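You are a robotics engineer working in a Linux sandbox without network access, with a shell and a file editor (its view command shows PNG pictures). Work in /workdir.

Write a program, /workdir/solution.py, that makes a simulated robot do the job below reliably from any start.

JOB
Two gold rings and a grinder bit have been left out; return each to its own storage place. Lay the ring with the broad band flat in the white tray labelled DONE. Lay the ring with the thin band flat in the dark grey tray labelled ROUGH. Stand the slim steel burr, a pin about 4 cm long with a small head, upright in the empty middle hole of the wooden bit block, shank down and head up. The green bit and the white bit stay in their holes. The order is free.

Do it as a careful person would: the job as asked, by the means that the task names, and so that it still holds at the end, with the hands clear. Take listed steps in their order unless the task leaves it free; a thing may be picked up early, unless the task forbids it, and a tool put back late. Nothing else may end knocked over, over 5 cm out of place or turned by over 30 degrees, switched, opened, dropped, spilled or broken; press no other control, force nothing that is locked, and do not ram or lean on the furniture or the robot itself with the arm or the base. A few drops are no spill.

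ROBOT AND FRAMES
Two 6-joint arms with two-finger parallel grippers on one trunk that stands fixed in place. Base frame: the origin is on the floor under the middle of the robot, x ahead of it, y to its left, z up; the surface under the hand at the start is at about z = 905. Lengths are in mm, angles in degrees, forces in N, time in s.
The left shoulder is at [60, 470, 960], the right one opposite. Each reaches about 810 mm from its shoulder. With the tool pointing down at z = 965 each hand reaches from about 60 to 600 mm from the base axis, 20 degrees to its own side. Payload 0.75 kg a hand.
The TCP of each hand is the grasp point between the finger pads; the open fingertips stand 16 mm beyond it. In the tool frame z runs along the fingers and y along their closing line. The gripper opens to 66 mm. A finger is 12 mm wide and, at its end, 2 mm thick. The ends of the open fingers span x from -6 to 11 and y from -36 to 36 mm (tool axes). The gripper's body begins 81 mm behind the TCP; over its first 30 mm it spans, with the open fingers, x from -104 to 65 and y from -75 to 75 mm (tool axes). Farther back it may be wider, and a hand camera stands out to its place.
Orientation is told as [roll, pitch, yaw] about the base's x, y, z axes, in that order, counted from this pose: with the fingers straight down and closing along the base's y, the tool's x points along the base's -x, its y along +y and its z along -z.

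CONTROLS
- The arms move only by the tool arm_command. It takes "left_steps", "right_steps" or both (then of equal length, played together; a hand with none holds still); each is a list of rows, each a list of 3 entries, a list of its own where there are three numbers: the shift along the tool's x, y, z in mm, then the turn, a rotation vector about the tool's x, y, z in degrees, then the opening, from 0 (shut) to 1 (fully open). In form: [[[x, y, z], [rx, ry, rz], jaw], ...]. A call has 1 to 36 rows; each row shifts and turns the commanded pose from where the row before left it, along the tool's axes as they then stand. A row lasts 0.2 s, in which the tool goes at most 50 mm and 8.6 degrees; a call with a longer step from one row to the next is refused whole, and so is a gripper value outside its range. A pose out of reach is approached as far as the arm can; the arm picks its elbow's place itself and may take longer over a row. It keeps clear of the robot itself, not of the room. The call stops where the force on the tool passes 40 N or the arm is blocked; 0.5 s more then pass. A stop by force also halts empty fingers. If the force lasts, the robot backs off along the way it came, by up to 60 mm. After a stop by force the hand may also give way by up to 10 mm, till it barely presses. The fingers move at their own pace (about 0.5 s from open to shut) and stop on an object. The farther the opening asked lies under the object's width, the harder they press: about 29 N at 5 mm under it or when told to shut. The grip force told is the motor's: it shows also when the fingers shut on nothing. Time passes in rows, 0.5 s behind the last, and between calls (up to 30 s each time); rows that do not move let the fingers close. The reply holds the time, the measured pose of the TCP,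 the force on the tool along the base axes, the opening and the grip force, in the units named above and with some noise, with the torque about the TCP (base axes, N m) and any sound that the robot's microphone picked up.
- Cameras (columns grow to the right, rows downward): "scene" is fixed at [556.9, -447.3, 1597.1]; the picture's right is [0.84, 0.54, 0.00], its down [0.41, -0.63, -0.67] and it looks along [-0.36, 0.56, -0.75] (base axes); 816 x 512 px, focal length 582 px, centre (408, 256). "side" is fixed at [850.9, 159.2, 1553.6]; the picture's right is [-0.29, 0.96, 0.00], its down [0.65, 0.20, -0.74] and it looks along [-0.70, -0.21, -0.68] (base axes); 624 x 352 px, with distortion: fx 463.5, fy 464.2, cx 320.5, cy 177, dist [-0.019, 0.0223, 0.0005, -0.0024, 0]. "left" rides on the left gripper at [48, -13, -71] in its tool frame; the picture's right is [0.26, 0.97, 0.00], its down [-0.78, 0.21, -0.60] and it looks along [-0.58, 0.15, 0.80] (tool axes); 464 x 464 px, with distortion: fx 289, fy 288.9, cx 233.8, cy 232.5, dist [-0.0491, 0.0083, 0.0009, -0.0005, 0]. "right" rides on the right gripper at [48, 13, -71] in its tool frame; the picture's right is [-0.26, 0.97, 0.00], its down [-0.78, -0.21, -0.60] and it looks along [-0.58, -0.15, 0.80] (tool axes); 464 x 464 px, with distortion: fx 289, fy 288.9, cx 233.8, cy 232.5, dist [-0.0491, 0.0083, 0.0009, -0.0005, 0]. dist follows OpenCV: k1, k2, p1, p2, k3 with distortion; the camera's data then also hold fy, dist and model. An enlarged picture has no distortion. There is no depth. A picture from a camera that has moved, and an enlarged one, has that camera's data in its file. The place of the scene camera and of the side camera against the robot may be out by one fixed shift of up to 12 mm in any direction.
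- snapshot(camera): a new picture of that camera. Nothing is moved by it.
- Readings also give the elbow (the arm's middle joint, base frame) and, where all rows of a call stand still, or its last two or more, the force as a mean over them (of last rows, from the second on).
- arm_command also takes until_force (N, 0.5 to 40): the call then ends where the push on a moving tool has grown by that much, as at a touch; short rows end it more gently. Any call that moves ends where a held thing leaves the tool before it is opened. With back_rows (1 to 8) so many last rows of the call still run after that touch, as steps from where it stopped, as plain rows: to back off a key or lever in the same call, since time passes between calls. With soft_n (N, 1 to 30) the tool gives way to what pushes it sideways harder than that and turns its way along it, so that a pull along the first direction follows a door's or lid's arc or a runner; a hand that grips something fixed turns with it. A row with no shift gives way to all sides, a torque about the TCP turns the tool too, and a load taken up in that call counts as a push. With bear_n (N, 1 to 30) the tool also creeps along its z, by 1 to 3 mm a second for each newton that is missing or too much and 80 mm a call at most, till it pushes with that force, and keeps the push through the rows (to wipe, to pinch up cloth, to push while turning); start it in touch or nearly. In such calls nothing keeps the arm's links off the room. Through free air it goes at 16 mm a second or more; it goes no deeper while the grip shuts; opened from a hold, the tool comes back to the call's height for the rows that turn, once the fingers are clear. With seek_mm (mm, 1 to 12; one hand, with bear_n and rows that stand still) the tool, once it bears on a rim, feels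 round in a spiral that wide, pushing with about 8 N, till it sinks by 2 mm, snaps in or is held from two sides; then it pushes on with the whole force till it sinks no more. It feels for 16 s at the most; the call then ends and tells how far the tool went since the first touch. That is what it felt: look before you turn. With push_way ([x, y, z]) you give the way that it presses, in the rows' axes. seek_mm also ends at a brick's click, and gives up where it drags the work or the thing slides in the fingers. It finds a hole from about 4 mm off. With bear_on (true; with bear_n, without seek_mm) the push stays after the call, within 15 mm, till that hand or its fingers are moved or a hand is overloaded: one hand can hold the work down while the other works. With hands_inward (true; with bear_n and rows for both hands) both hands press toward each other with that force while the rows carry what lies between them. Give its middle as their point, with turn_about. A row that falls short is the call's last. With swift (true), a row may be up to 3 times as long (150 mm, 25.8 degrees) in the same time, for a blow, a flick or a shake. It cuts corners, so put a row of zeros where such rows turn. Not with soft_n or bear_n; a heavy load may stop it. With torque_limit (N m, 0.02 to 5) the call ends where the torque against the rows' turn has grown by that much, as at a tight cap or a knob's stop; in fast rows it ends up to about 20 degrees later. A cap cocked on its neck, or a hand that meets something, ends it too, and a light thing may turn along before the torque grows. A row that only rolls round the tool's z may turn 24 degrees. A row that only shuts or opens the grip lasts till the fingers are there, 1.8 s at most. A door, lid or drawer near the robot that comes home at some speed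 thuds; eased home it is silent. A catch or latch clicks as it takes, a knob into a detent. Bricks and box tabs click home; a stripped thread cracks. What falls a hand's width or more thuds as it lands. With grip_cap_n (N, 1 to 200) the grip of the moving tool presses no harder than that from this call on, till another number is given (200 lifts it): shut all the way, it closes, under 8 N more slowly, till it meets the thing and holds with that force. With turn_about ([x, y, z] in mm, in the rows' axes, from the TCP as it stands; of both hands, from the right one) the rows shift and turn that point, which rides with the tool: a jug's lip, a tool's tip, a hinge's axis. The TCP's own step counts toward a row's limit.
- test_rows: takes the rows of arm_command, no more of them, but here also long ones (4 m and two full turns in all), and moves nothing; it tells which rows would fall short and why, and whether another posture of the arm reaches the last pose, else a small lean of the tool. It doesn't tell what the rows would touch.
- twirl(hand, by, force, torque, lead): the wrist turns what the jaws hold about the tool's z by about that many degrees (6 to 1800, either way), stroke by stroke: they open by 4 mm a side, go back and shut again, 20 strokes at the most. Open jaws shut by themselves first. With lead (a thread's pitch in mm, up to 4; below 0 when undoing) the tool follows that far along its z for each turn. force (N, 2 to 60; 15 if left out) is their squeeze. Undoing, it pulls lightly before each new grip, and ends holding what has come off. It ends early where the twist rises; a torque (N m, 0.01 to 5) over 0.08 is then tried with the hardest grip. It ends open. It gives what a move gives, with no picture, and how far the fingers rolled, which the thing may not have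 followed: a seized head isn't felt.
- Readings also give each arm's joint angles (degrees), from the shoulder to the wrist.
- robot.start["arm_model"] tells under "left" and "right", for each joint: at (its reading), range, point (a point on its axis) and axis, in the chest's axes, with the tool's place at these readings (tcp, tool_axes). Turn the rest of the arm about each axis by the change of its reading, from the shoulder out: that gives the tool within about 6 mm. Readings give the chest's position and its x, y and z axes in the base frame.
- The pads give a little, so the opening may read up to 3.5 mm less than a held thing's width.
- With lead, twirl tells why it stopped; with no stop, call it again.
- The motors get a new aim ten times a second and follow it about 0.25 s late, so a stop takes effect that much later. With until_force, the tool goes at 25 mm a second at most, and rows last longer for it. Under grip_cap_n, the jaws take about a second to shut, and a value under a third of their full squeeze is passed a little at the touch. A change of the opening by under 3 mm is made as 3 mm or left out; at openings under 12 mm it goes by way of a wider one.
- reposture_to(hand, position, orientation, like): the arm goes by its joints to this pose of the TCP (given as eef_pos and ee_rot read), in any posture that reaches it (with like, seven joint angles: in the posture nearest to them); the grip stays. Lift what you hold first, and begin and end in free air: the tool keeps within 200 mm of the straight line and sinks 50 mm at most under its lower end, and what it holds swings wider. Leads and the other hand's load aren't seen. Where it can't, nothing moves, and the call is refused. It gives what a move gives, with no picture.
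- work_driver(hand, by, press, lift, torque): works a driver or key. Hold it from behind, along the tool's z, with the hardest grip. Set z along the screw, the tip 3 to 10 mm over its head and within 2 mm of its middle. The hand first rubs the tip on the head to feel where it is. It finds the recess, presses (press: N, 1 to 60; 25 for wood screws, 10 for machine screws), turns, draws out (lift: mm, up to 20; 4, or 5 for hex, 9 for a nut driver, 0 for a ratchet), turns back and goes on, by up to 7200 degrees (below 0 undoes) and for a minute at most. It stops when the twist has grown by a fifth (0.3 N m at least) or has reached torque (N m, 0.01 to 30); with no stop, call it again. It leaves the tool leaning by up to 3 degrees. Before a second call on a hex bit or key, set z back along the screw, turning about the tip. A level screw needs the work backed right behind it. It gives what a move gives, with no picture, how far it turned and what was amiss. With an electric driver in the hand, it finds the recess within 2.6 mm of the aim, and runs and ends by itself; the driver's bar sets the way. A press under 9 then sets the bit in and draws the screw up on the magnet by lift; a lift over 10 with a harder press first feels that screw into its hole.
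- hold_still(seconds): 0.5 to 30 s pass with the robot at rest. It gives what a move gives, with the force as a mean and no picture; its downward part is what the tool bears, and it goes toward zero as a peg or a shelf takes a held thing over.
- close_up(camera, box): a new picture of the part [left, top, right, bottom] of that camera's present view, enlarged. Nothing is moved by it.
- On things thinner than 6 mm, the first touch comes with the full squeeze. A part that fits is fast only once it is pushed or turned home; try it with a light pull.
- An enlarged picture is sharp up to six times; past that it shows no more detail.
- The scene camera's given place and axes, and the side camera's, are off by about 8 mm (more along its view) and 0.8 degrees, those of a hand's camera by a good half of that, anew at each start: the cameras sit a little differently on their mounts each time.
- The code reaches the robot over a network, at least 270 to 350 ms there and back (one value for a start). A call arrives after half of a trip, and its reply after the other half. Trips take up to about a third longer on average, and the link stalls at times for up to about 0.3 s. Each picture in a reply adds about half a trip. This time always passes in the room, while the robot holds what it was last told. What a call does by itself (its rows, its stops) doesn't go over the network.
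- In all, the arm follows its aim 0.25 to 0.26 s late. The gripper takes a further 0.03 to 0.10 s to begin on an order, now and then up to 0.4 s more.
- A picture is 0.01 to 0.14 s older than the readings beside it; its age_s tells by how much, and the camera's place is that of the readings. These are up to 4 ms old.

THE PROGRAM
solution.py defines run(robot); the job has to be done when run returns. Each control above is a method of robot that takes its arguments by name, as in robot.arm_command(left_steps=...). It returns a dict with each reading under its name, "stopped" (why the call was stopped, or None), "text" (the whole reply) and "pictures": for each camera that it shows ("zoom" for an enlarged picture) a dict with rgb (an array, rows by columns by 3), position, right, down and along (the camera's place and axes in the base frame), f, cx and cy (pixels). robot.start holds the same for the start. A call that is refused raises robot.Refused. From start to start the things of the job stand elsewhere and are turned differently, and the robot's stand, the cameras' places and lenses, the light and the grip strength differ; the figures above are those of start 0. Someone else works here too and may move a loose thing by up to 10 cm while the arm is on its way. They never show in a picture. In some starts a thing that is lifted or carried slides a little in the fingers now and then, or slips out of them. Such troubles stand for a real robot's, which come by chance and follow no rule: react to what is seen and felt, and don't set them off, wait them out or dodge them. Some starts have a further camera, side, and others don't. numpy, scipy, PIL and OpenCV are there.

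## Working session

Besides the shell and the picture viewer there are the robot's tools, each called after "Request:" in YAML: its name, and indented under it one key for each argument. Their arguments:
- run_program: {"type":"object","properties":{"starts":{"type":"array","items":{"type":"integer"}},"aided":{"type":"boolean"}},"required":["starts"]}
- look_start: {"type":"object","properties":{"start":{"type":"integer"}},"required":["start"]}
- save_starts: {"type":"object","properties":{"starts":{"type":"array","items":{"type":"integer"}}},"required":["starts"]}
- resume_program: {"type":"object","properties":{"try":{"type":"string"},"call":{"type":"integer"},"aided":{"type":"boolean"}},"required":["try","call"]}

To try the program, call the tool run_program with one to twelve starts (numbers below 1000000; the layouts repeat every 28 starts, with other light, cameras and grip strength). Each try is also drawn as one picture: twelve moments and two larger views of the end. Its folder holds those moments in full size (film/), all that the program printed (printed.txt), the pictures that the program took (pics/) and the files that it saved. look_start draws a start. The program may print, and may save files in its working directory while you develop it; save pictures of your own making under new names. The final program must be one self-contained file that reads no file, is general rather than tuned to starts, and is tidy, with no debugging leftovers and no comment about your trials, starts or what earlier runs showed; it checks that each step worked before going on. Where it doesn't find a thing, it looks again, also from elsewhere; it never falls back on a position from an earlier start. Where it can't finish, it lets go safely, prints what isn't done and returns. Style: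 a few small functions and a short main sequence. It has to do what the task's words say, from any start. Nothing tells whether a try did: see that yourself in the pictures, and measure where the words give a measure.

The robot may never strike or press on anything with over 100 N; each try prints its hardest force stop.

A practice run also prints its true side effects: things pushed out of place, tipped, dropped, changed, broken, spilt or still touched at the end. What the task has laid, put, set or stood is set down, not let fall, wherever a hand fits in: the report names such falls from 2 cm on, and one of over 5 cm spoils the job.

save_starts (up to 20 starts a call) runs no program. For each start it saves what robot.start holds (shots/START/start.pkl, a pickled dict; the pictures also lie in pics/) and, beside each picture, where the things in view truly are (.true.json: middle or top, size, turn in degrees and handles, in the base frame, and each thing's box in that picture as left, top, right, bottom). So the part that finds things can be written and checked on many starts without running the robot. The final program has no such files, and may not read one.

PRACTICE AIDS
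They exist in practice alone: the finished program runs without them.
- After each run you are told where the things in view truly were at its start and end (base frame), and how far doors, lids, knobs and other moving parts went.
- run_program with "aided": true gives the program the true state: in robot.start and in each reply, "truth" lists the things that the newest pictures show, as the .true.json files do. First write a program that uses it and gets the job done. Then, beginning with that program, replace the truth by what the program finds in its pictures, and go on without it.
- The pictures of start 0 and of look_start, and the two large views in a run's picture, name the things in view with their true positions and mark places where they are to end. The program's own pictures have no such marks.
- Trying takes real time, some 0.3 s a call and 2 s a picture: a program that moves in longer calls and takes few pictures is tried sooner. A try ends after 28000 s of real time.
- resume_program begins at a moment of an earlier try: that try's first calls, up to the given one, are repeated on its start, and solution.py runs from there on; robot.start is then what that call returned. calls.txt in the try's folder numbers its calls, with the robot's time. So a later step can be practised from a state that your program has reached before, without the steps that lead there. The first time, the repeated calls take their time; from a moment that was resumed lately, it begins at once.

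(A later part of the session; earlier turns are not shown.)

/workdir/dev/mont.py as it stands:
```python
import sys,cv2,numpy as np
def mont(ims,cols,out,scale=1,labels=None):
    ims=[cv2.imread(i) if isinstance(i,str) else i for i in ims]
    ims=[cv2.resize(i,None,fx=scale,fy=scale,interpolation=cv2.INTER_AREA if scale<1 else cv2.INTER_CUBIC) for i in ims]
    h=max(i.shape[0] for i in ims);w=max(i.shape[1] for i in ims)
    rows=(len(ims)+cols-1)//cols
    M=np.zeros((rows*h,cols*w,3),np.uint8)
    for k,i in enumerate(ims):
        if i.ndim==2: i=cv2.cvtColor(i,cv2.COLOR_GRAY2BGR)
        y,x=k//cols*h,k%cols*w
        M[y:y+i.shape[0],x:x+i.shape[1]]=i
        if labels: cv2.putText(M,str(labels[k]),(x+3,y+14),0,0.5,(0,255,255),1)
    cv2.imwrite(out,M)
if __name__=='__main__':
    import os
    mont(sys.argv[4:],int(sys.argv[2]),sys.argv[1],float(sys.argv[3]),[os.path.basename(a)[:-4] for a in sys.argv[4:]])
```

View /workdir/out/m1.png

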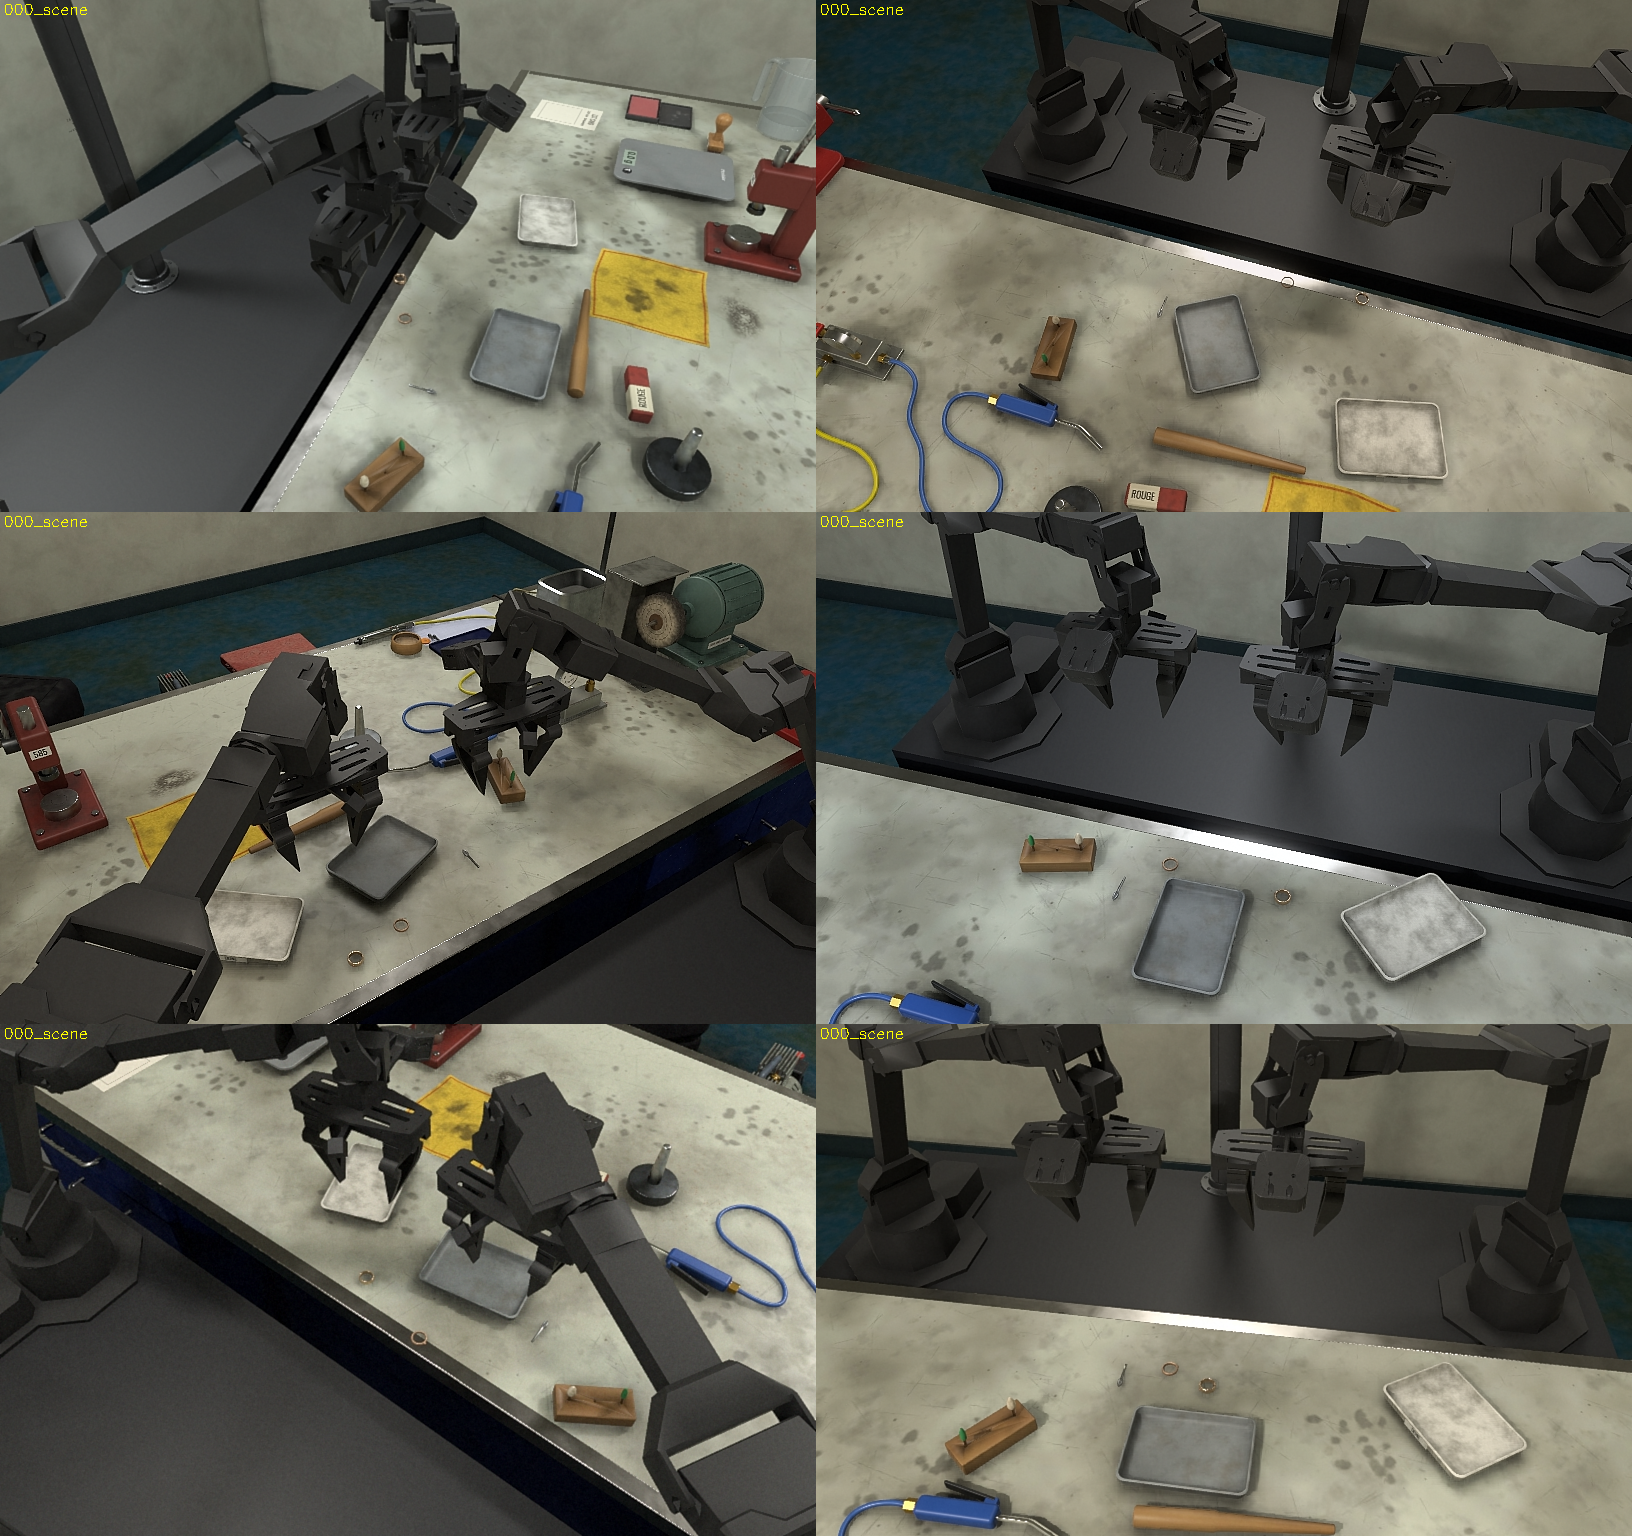

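View /workdir/out/m2.png

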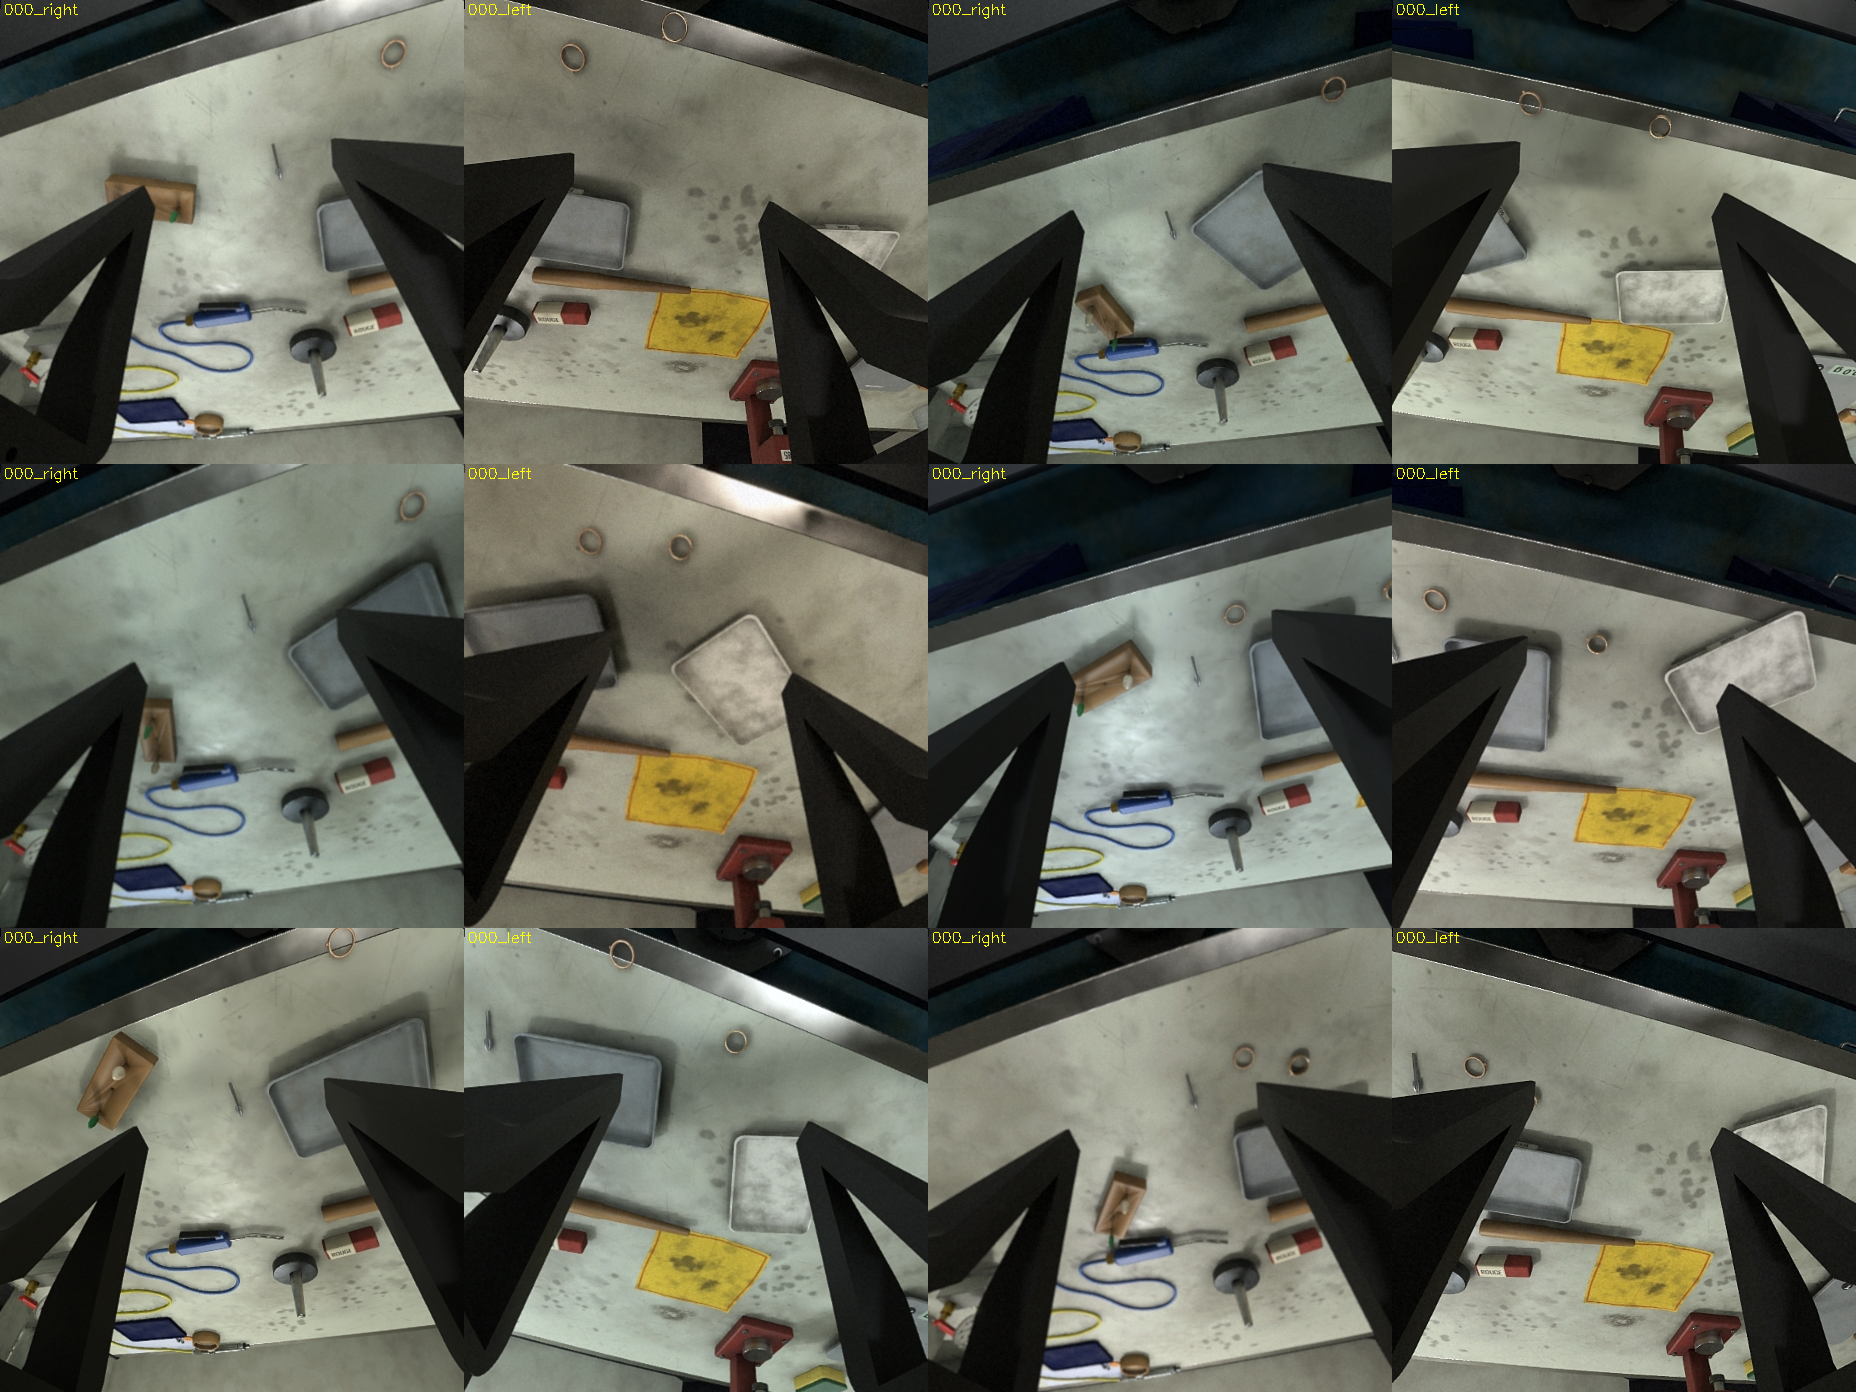

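```bash
cd /workdir; cat > dev/base.py <<'E'
import numpy as np, cv2, pickle, time
from scipy.spatial.transform import Rotation as Rot
R0=np.diag([-1.,1,-1])
def rot_of(rpy): return Rot.from_euler('xyz',rpy,degrees=True).as_matrix()@R0
LOG=[]
class Arm:
    def __init__(s,robot,name):
        s.robot=robot;s.name=name
        s.read(robot.start); s.cp=s.p.copy(); s.cR=s.R.copy(); s.jaw=1.0
    def read(s,r):
        s.r=r; s.p=np.array(r[s.name+'_eef_pos']); s.R=rot_of(r[s.name+'_ee_rot'])
    def rows(s,p,R,step=40,turn=8,jaw=None,n=None):
        if jaw is not None: s.jaw=jaw
        rv=Rot.from_matrix(s.cR.T@R).as_rotvec(degrees=True)
        d=np.array(p)-s.cp
        n=n or int(max(1,np.ceil(np.linalg.norm(d)/step),np.ceil(np.linalg.norm(rv)/turn)))
        out=[]
        for i in range(n):
            out.append([(s.cR.T@d/n).tolist(),(rv/n).tolist(),s.jaw])
            s.cR=s.cR@Rot.from_rotvec(rv/n,degrees=True).as_matrix()
        s.cp=np.array(p,float)
        return out
    def go(s,p,R=None,jaw=None,still=0,step=40,n=None,tag='',**kw):
        R=s.cR.copy() if R is None else R
        rows=s.rows(p,R,step=step,jaw=jaw,n=n)+[[[0,0,0],[0,0,0],s.jaw]]*still
        t=time.time()
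        r=s.robot.arm_command(**{s.name+'_steps':rows},**kw); s.read(r)
        e=Rot.from_matrix(s.R@s.cR.T).as_rotvec(degrees=True)
        print(tag,s.name,'t',r['clock'],'cmd',s.cp.round(1),'err',(s.p-s.cp).round(1),e.round(1),'F',r[s.name+'_contact_force'],'op',r[s.name+'_opening'],r[s.name+'_gripper_force'],r['stopped'],list(r['pictures']),'%.1f'%(time.time()-t))
        LOG.append((tag,s.cp.copy(),s.cR.copy(),r))
        return r
def keep(tag,r): LOG.append((tag,None,None,r)); return r
def save(): pickle.dump(LOG,open('log.pkl','wb'))
def truth(robot):
    T={}
    for t in robot.start['truth']:
        if 'centre' in t or t['name'] not in T: T[t['name']]=t
    return T
def proj(c,P):
    d=np.array(P)-c['position']; x=d@c['right']/(d@c['along']); y=d@c['down']/(d@c['along'])
    r2=x*x+y*y; k=c.get('dist',[0,0]); g=1+k[0]*r2+k[1]*r2*r2
    return np.array([c['cx']+c['f']*x*g,c['cy']+c['f']*y*g])
def box(uv,h,W=464,H=464):
    u=int(np.clip(uv[0],h,W-h));v=int(np.clip(uv[1],h,H-h))
    return [u-h,v-h,u+h,v+h]
E
cat > dev/e1.py <<'E'
def run(robot):
    print(type(robot.start.get('truth')), str(robot.start.get('truth'))[:300]); print([a for a in dir(robot) if not a.startswith('_')])
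    T=truth(robot)
    A=Arm(robot,'right');L=Arm(robot,'left')
    r=A.go(A.cp,n=1); print(r['text']); print(r.keys())
    b=np.array(T['steel burr bit']['centre'])
    r=A.go(b+[0,0,70],rot_of([0,0,0]))
    t=time.time(); r=keep('snap',robot.snapshot(camera='right')); print(r['text'],r.keys(),time.time()-t)
    c=r['pictures']['right']
    t=time.time(); r=keep('zoom',robot.close_up(camera='right',box=box(proj(c,b),60))); print(r['text'],time.time()-t); print({k:(v if k!='rgb' else v.shape) for k,v in r['pictures']['zoom'].items()})
    A.go(A.cp,jaw=0.5,still=3); keep('snap',robot.snapshot(camera='right'))
    A.go(A.cp,jaw=0,still=3); keep('snap',robot.snapshot(camera='right'))
    keep('zoom',robot.close_up(camera='right',box=[160,100,320,260]))
    keep('zoom',robot.close_up(camera='right',box=[0,0,464,464]))
    A.go(A.cp,jaw=1,still=3)
    k=np.array(T['wooden bit block']['centre'])
    A.go(k+[-30,0,100]); c=keep('snap',robot.snapshot(camera='right'))['pictures']['right']
    keep('zoom',robot.close_up(camera='right',box=box(proj(c,k+[0,0,10]),90)))
    keep('zoom',robot.close_up(camera='right',box=box(proj(c,k+[0,0,10]),35)))
    A.go([300,-250,1100])
    for n in ['broad cast ring','rough ring']:
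        k=np.array(T[n]['centre'])
        L.go(k+[0,0,60],rot_of([0,0,0])); c=keep('snap',robot.snapshot(camera='left'))['pictures']['left']
        keep('zoom',robot.close_up(camera='left',box=box(proj(c,k),50)))
    s=robot.start['pictures']['side']
    r=keep('zoom',robot.close_up(camera='side',box=box(proj(s,b),40,624,352)));print({k:(v if k!='rgb' else v.shape) for k,v in r['pictures']['zoom'].items()})
    for i in range(8): L.go(L.cp+[1,0,0],tag='x+')
    for i in range(8): L.go(L.cp+[-1,0,0],tag='x-')
    print(robot.test_rows(right_steps=[[[0,0,-400],[0,90,0],1]]))
    save()
E
cat dev/base.py dev/e1.py > solution.py
```

```text
(no output)
```

Request:
run_program:
  starts: [0]
  aided: true

```text
start 0: the program ran to its end; ended at 41 s after 40 calls; force stops 0; side effects: none; picture: runs/003_start0/film.png
truly, at the start (base frame, mm): broad cast ring middle [262.0, 132.0, 908.0], turned 68.0 degrees; white ring tray top [378.0, 236.0, 908.0], turned -33.0 degrees; rough ring middle [304.0, 18.0, 907.0], turned -85.0 degrees; grey ring tray top [414.0, 20.0, 908.0], turned -82.0 degrees; steel burr bit middle [339.0, -100.0, 908.0], turned 90.0 degrees; bit block middle hole top [443.0, -192.0, 915.0], turned -136.0 degrees; white ring tray middle [378.0, 236.0, 913.0], turned -33.0 degrees; white felt bob middle [421.0, -213.0, 935.0], turned -137.0 degrees; grey ring tray middle [414.0, 20.0, 913.0], turned -82.0 degrees; green rubber point middle [463.0, -171.0, 936.0], turned -136.0 degrees; wooden bit block middle [443.0, -192.0, 915.0], turned -136.0 degrees; wooden ring stick middle [518.0, 60.0, 916.0], turned 94.0 degrees; blow gun trigger middle [522.0, -213.0, 914.0], turned to -0.0 degrees (shut 0.0, open 14.0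); yellow polishing cloth middle [602.0, 202.0, 906.0], its own corners [[690.0, 118.0, 906.0], [686.0, 285.0, 907.0], [519.0, 283.0, 908.0], [522.0, 117.0, 906.0]], 100% lying open; blue blow gun middle [546.0, -185.0, 914.0], turned 90.0 degrees; red rouge bar middle [600.0, -10.0, 916.0], turned 100.0 degrees
truly, at the end (base frame, mm): broad cast ring middle [262.0, 132.0, 908.0], turned 68.0 degrees; white ring tray top [378.0, 236.0, 908.0], turned -33.0 degrees; rough ring middle [304.0, 18.0, 907.0], turned -85.0 degrees; grey ring tray top [414.0, 20.0, 908.0], turned -82.0 degrees; steel burr bit middle [339.0, -100.0, 908.0], turned 90.0 degrees; bit block middle hole top [443.0, -192.0, 915.0], turned -136.0 degrees; grey ring tray middle [414.0, 20.0, 913.0], turned -82.0 degrees; white felt bob middle [421.0, -213.0, 935.0], turned -137.0 degrees; wooden ring stick middle [518.0, 60.0, 916.0], turned 94.0 degrees; white ring tray middle [378.0, 236.0, 913.0], turned -33.0 degrees; green rubber point middle [463.0, -171.0, 936.0], turned -136.0 degrees; wooden bit block middle [443.0, -192.0, 915.0], turned -136.0 degrees; blow gun trigger middle [522.0, -213.0, 914.0], turned to -0.0 degrees (shut 0.0, open 14.0); red rouge bar middle [600.0, -10.0, 916.0], turned 100.0 degrees; blue blow gun middle [546.0, -185.0, 914.0], turned 90.0 degrees; yellow polishing cloth middle [602.0, 202.0, 906.0], its own corners [[690.0, 118.0, 906.0], [686.0, 285.0, 907.0], [519.0, 283.0, 908.0], [522.0, 117.0, 906.0]], 100% lying open
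truly, parts that move: blow gun trigger turns from 0 (shut) to 14 (open) degrees: -0 at the start, -0 to -0 on the way, -0 at the end
rees; no clear posture reaches the last pose from here)', 'truth': [{'name': 'broad cast ring', 'centre': [262.0, 132.0, 908.0], 'size': [21.0, 19.0, 6.0], 'yaw': 68.0, 'tilt': 0, 'foot_top_z': [905.0, 911.0]}, {'name': 'white ring tray', 'top': [378.0, 236.0, 908.0], 'size': [116.0, 76.0], 'yaw': -33.0}, {'name': 'rough ring', 'centre': [304.0, 18.0, 907.0], 'size': [21.0, 19.0, 4.0], 'yaw': -85.0, 'tilt': 0, 'foot_top_z': [905.0, 909.0]}, {'name': 'grey ring tray', 'top': [414.0, 20.0, 908.0], 'size': [116.0, 76.0], 'yaw': -82.0}, {'name': 'steel burr bit', 'centre': [339.0, -100.0, 908.0], 'size': [6.0, 6.0, 38.0], 'yaw': 90.0, 'tilt': 87, 'foot_top_z': [903.0, 912.0]}, {'name': 'bit block middle hole', 'top': [443.0, -192.0, 915.0], 'size': [4.0, 4.0], 'yaw': -136.0}, {'name': 'grey ring tray', 'centre': [414.0, 20.0, 913.0], 'size': [140.0, 100.0, 16.0], 'yaw': -82.0, 'tilt': 0, 'foot_top_z': [905.0, 921.0]}, {'name': 'white felt bob', 'centre': [421.0, -213.0, 935.0], 'size': [10.0, 10.0, 40.0], 'yaw': -137.0, 'tilt': 0, 'foot_top_z': [915.0, 955.0]}, {'name': 'wooden ring stick', 'centre': [518.0, 60.0, 916.0], 'size': [200.0, 22.0, 22.0], 'yaw': 94.0, 'tilt': 9, 'foot_top_z': [903.0, 928.0]}, {'name': 'white ring tray', 'centre': [378.0, 236.0, 913.0], 'size': [140.0, 100.0, 16.0], 'yaw': -33.0, 'tilt': 0, 'foot_top_z': [905.0, 921.0]}, {'name': 'green rubber point', 'centre': [463.0, -171.0, 936.0], 'size': [6.0, 6.0, 41.0], 'yaw': -136.0, 'tilt': 4, 'foot_top_z': [915.0, 956.0]}, {'name': 'wooden bit block', 'centre': [443.0, -192.0, 915.0], 'size': [90.0, 40.0, 20.0], 'yaw': -136.0, 'tilt': 0, 'foot_top_z': [905.0, 925.0]}, {'name':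 'blow gun trigger', 'centre': [522.0, -213.0, 914.0], 'handles': [[518.0, -226.0, 914.0]], 'moves': 'turns', 'axis': [0.0, 0.0, 1.0], 'pivot': [528.0, -187.0, 914.0], 'now': -0.0, 'shut_open': [0.0, 14.0]}, {'name': 'red rouge bar', 'centre': [600.0, -10.0, 916.0], 'size': [75.0, 26.0, 22.0], 'yaw': 100.0, 'tilt': 0, 'foot_top_z': [905.0, 927.0]}, {'name': 'blue blow gun', 'centre': [546.0, -185.0, 914.0], 'size': [174.0, 41.0, 18.0], 'yaw': 90.0, 'tilt': 0, 'foot_top_z': [905.0, 923.0]}, {'name': 'yellow polishing cloth', 'centre': [602.0, 202.0, 906.0], 'corners': [[519.0, 283.0, 908.0], [522.0, 117.0, 906.0], [690.0, 118.0, 906.0], [686.0, 285.0, 907.0]], 'top_z': 908.0, 'own_corners': [[690.0, 118.0, 906.0], [686.0, 285.0, 907.0], [519.0, 283.0, 908.0], [522.0, 117.0, 906.0]], 'lies_open': 1.0}], 'pictures': {}}
```

```bash
cd /workdir; ls runs/003_start0 runs/003_start0/pics; cut -c1-700 runs/003_start0/printed.txt
```

```text
runs/003_start0:
calls.txt
film
film.png
log.pkl
pics
printed.txt
solution.py

runs/003_start0/pics:
000_left.json
000_left.png
000_right.json
000_right.png
000_scene.json
000_scene.png
000_side.json
000_side.png
003_right.json
003_right.png
004_zoom.json
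004_zoom.png
007_right.json
007_right.png
009_right.json
009_right.png
010_zoom.json
010_zoom.png
011_zoom.json
011_zoom.png
015_right.json
015_right.png
016_zoom.json
016_zoom.png
017_zoom.json
017_zoom.png
021_left.json
021_left.png
022_zoom.json
022_zoom.png
024_left.json
024_left.png
025_zoom.json
025_zoom.png
026_zoom.json
026_zoom.png
<class 'list'> [{'name': 'broad cast ring', 'centre': [262.0, 132.0, 908.0], 'size': [21.0, 19.0, 6.0], 'yaw': 68.0, 'tilt': 0, 'foot_top_z': [905.0, 911.0]}, {'name': 'white ring tray', 'top': [378.0, 236.0, 908.0], 'size': [116.0, 76.0], 'yaw': -33.0}, {'name': 'rough ring', 'centre': [304.0, 18.0, 907.0], 'size
['Refused', 'start']
 right t 0.9 cmd [ 263.8 -120.4 1101.4] err [ 0.  -0.1  0. ] [0. 0. 0.] F [-0.8, -1.2, -2.7] op 65.9 0.0 None [] 0.9
clock: 0.9
left_eef_pos: [315.3, 162.2, 1101.2]
left_ee_rot: [0.5, 0.4, -0.1]
left_contact_force: [-0.6, 1.5, -2.0]
left_mean force: [-2.03, 1.88, -2.17]
left_wrist_torque: [-0.12, -0.19, 0.01]
left_opening: 65.9
left_gripper_force: 0.1
left_joint angles: [50.4, 9.3, 0.0, 70.2, 0.0, 101.2, 50.2]
left_elbow: [128.8, 387.0, 1245.9]
right_eef_pos: [263.8, -120.5, 1101.4]
right_ee_rot: [-0.5, 0.3, 0.1]
right_contact_force: [-0.8, -1.2, -2.7]
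right_mean force: [-0.69, -0.88, -1.78]
right_wrist_torque: [0.21, -0.13, -0.01]
right_opening: 65.9
right_gripper_force: 0.0
right_joint angles: [59.7, 10.3, 0.0, 68.7, 0.0, 101.6, 59.6]
right_elbow: [116.9, -373.1, 1243.9]
right joints allow a turn about the tool's z of: [110.0, -230.0]
chest position: [-0.1, -0.0, 960.1]
chest axes: [[1.0, 0.0, 0.0], [0.0, 1.0, 0.0], [0.0, 0.0, 1.0]]
dict_keys(['stopped', 'text', 'clock', 'left_eef_pos', 'left_ee_rot', 'left_contact_force', 'left_mean force', 'left_wrist_torque', 'left_opening', 'left_gripper_force', 'left_joint angles', 'left_elbow', 'right_eef_pos', 'right_ee_rot', 'right_contact_force', 'right_mean force', 'right_wrist_torque', 'right_opening', 'right_gripper_force', 'right_joint angles', 'right_elbow', "right joints allow a turn about the tool's z of", 'chest position', 'chest axes', 'truth', 'pictures'])
 right t 2.6 cmd [ 339. -100.  978.] err [-1.3  0.1  7.9] [ 0.3 -0.2  0.1] F [1.4, 2.7, 6.9] op 65.9 0.0 None [] 1.3
taken dict_keys(['stopped', 'text', 'taken', 'truth', 'pictures']) 1.186830997467041
3.78 times; it has an f, cx and cy of its own 0.89324951171875
{'position': array([ 290.1,  -88.7, 1055.3]), 'right': array([0.2546, 0.9671, 0.0071]), 'down': array([ 0.7738, -0.208 ,  0.5984]), 'along': array([ 0.5801, -0.1469, -0.8012]), 'f': 1093.2, 'cx': 230.9, 'cy': 590.9, 'age_s': 0.046, 'rgb': (464, 464, 3)}
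 right t 5.6 cmd [ 339. -100.  978.] err [-0.5  0.2  5. ] [ 0.5 -0.2  0. ] F [2.6, 4.1, 6.7] op 33.0 0.0 None [] 1.4
 right t 8.1 cmd [ 339. -100.  978.] err [-0.2  0.1  4.8] [ 0.4 -0.1  0. ] F [-1.5, -3.6, 2.5] op 0.0 22.4 None [] 1.5
 right t 12.2 cmd [ 339. -100.  978.] err [-0.1  0.2  4.5] [ 0.4 -0.1  0. ] F [-3.4, -4.2, -2.3] op 65.9 0.1 None [] 1.9
 right t 13.9 cmd [ 413. -192. 1015.] err [ -1.4   1.7 -13.3] [-1.   1.6 -0.2] F [0.5, -0.2, -9.2] op 65.9 0.0 None [] 2.1
 right t 17.1 cmd [ 300. -250. 1100.] err [ 3.8  2.2 -2. ] [ 0.   0.4 -0.1] F [11.3, 7.9, 5.0] op 65.9 0.2 None [] 2.2
 left t 18.8 cmd [262. 132. 968.] err [ 1.5 -0.1  3.8] [ 0.2 -0.2  0.1] F [4.4, -5.2, 4.4] op 65.9 0.1 None [] 2.1
 left t 21.6 cmd [304.  18. 967.] err [-0.8  4.2  1.9] [ 0.  -0.4  0. ] F [-9.2, 19.7, -5.0] op 65.9 0.0 None [] 1.7
{'position': array([ 850.9,  159.2, 1553.6]), 'right': array([-0.2887,  0.9574,  0.    ]), 'down': array([ 0.6483,  0.1955, -0.7358]), 'along': array([-0.7045, -0.2125, -0.6772]), 'f': 2031.1, 'cx': 554.8, 'cy': -43.6, 'age_s': 0.103, 'rgb': (350, 624, 3)}
x+ left t 24.3 cmd [305.  18. 967.] err [-0.4  1.2  2.4] [ 0.  -0.4  0. ] F [-11.3, 20.0, -6.9] op 65.9 0.0 None [] 1.7
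x+ left t 25.4 cmd [306.  18. 967.] err [-1.   0.3  2.9] [ 0.  -0.5  0. ] F [-10.8, 20.3, -5.5] op 65.9 0.0 None [] 1.7
x+ left t 26.5 cmd [307.  18. 967.] err [-1.7 -0.2  3. ] [ 0.  -0.4  0. ] F [-11.7, 21.6, -6.6] op 65.9 0.0 None [] 1.3
x+ left t 27.6 cmd [308.  18. 967.] err [-1.9 -0.1  3.1] [ 0.  -0.4  0.1] F [-6.2, 10.4, -1.2] op 65.9 0.0 None [] 1.0
x+ left t 28.6 cmd [309.  18. 967.] err [-2.   0.   2.1] [ 0.  -0.4  0.1] F [-12.5, 21.0, -6.8] op 65.9 0.0 None [] 0.8
x+ left t 29.7 cmd [310.  18. 967.] err [-2.2 -0.5  2.6] [ 0.  -0.4  0.1] F [-11.1, 21.3, -6.9] op 65.9 0.1 None [] 1.0
x+ left t 30.8 cmd [311.  18. 967.] err [-2.  -0.6  2.1] [ 0.  -0.4  0.1] F [-12.1, 21.5, -6.7] op 65.9 0.2 None [] 1.7
x+ left t 31.9 cmd [312.  18. 967.] err [-1.6 -0.8  3.2] [ 0.  -0.4  0.1] F [-12.6, 21.6, -5.9] op 65.9 0.0 None [] 0.9
x- left t 32.9 cmd [311.  18. 967.] err [-0.2 -1.   3.2] [ 0.  -0.5  0.1] F [-2.3, 5.6, 0.7] op 65.9 0.1 None [] 0.8
x- left t 34.0 cmd [310.  18. 967.] err [ 0.8 -1.   3.1] [ 0.  -0.4  0.1] F [-2.5, 5.3, 1.3] op 65.9 0.1 None [] 0.8
x- left t 35.0 cmd [309.  18. 967.] err [ 0.9 -1.3  2.7] [ 0.  -0.4  0. ] F [4.7, -6.5, 4.5] op 65.9 0.1 None [] 0.8
x- left t 36.1 cmd [308.  18. 967.] err [ 1.4 -0.8  1.7] [ 0.2 -0.3  0. ] F [5.4, -9.5, 6.5] op 65.9 0.0 None [] 1.4
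x- left t 37.2 cmd [307.  18. 967.] err [ 1.5 -0.7  0.1] [ 0.4 -0.2  0. ] F [1.6, -2.1, 1.2] op 65.9 0.0 None [] 0.8
x- left t 38.3 cmd [306.  18. 967.] err [ 1.3 -0.6 -1.4] [ 0.5 -0.2  0. ] F [7.0, -11.7, 5.5] op 65.9 0.2 None [] 0.9
x- left t 39.4 cmd [305.  18. 967.] err [ 1.  -0.2 -3.2] [ 0.7 -0.1  0. ] F [7.3, -12.9, 5.0] op 65.9 0.1 None [] 1.1
x- left t 40.5 cmd [304.  18. 967.] err [ 1.7  0.4 -4.8] [ 0.9 -0.   0. ] F [8.3, -15.2, 4.7] op 65.9 0.1 None [] 1.1
{'stopped': None, 'text': 'right hand would fall short: row 1 (row 1: joint 5 at its end (1 is at the shoulder); short by 325.0 mm and 73.0 degrees; no clear posture reaches the last pose from here)', 'right hand would fall short': 'row 1 (row 1: joint 5 at its end (1 is at the shoulder); short by 325.0 mm and 73.0 degrees; no clear posture reaches the last pose from here)', 'truth': [{'name': 'broad cast ring', 'centre': [262.0, 132.0, 908.0], 'size': [21.0, 19.0, 6.0], 'yaw': 68.0, 'tilt': 0, 'foot_top_z': [905.0, 911.0]}, {'name': 'white ring tray', 'top': [378.0, 236.0, 908.0], 'size': [116.0, 76.0], 'yaw': -33.0}, {'name': 'rough ring', 'centre': [304.0, 18.0, 907.0], 'size': [21.0, 19.
```

```bash
cd /workdir; python3 dev/mont.py out/m1.png 4 1 runs/003_start0/pics/0{03,04,07,09,10,11,15,16,17,21,22,24,25,26}_*.png
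```

```text
(no output)
```

View /workdir/out/m1.png

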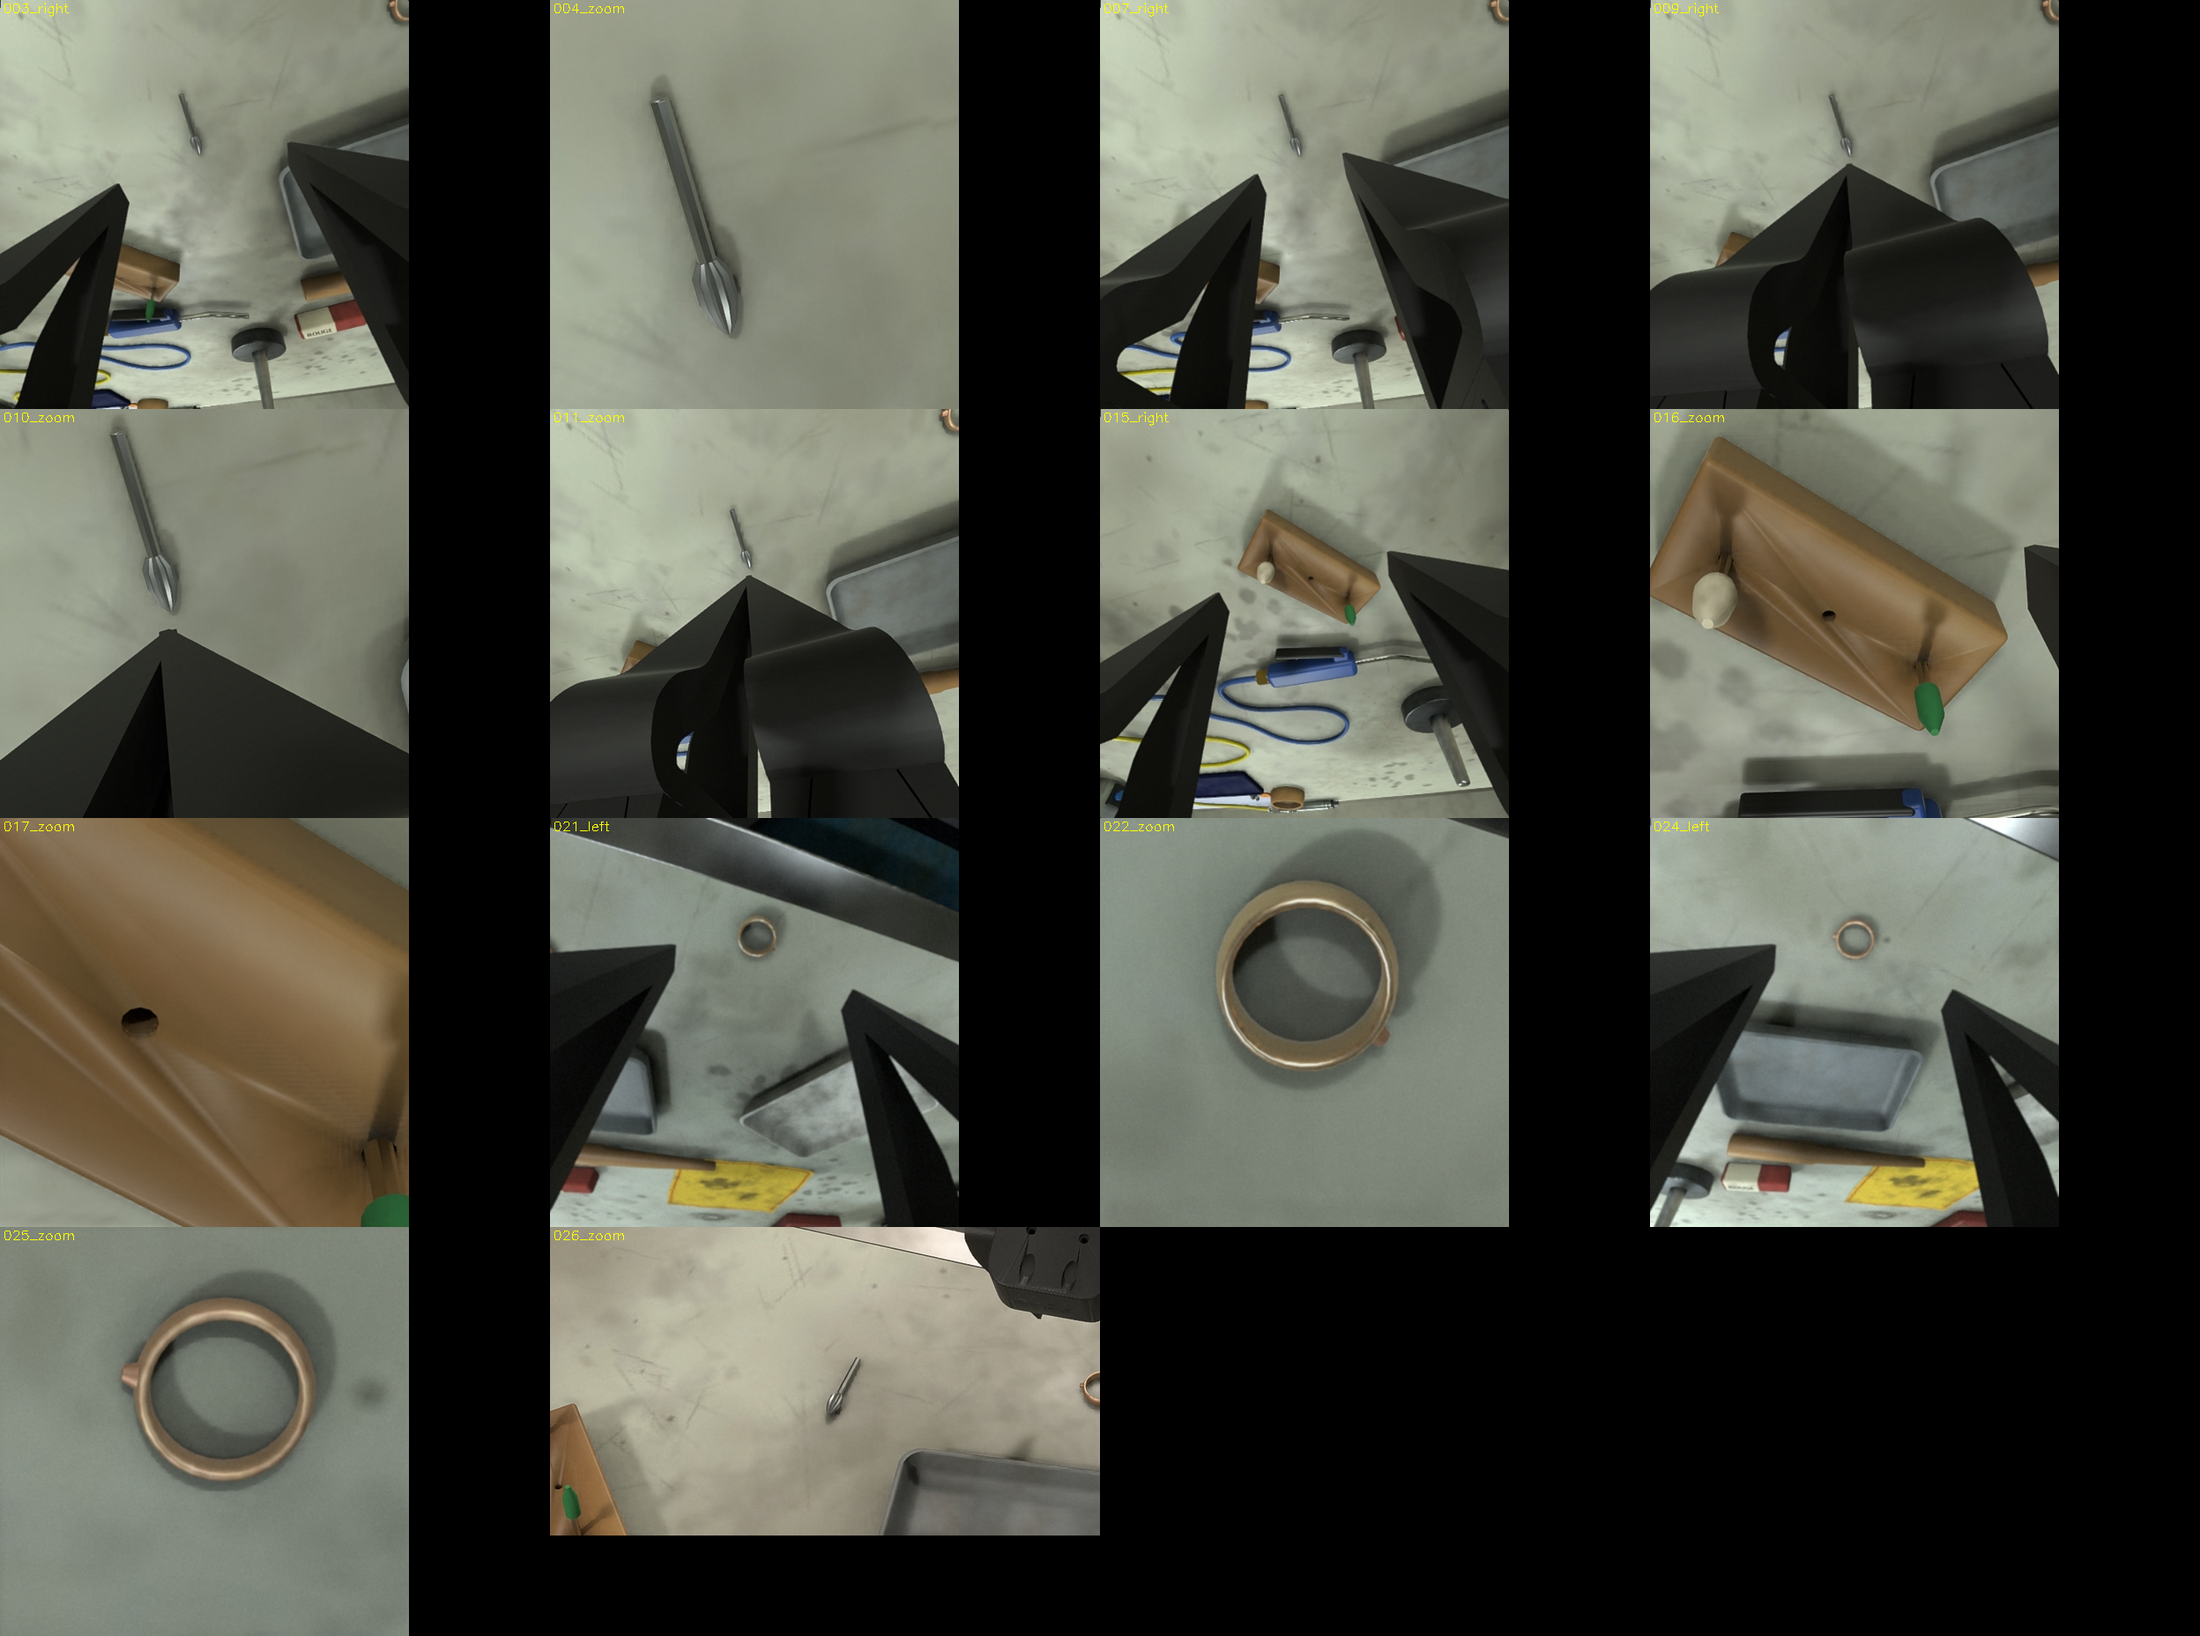

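```bash
cd /workdir; cat >> dev/base.py <<'E'
class Kin:
    def __init__(s,start,name):
        m=start['arm_model'][name]; k=[0,1,3,4,5,6]
        s.q0=np.radians(np.array(m['at'])[k]); s.range=np.radians(np.array(m['range'])[k])
        o=np.array(start['chest position']); 
        s.pt=np.array(m['point'])[k]+o; s.ax=np.array(m['axis'])[k]; s.ax/=np.linalg.norm(s.ax,axis=1)[:,None]
        s.tcp=np.array(m['tcp'])+o; s.R=Rot.from_matrix(np.array(m['tool_axes']).T).as_matrix()
    def fk(s,q,jac=False):
        R=np.eye(3);t=np.zeros(3);A=[];P=[]
        for a,p,d in zip(s.ax,s.pt,q-s.q0):
            A.append(R@a);P.append(R@p+t)
            Q=cv2.Rodrigues(a*d)[0]; t=t+R@(p-Q@p); R=R@Q
        x=R@s.tcp+t
        if not jac: return x,R@s.R
        A=np.array(A);P=np.array(P)
        return x,R@s.R,np.vstack([np.cross(A,x-P).T,A.T])
    def ik(s,p,R,q):
        q=np.array(q,float)
        for i in range(50):
            x,Q,J=s.fk(q,True)
            e=np.r_[p-x,Rot.from_matrix(R@Q.T).as_rotvec()]
            d=np.linalg.solve(J,e); d*=min(1,.3/np.abs(d).max()+1e-9) if np.abs(d).max()>0 else 0; q+=d
            if np.abs(d).max()<1e-7: break
        return q
def qof(r,n): return np.radians(np.array(r[n+'_joint angles'])[[0,1,3,4,5,6]])
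def tilted(az,tilt):
    return Rot.from_euler('z',az,degrees=True).as_matrix()@Rot.from_euler('y',-tilt,degrees=True).as_matrix()@R0
E
cat > dev/e2.py <<'E'
def run(robot):
    keep('start',robot.start)
    A=Arm(robot,'right');L=Arm(robot,'left')
    A.go([380,-230,1030],tilted(40,53),tag='go')
    for i in range(4): A.go(A.cp,n=1,still=4,tag='still')
    r=robot.hold_still(seconds=5);keep('hold',r);print(r['right_eef_pos'])
    for ax in range(3):
        e=np.eye(3)[ax]
        for sg in (1,-1):
            for i in range(10): A.go(A.cp+sg*e*1.0,tag='s%d%+d'%(ax,sg),still=1)
    for ax in range(3):
        e=np.eye(3)[ax]
        for sg in (1,-1):
            A.go(A.cp+sg*e*20,tag='b%d%+d'%(ax,sg),n=5)
            for i in range(3): A.go(A.cp,n=1,still=2,tag='still')
    for c in ['scene','side']:
        s=robot.start['pictures'][c]; H,W=s['rgb'].shape[:2]
        keep('zoom',robot.close_up(camera=c,box=box(proj(s,A.p-A.R[:,2]*60),110,W,H)))
    save()
E
cat dev/base.py dev/e2.py > solution.py
```

```text
(no output)
```

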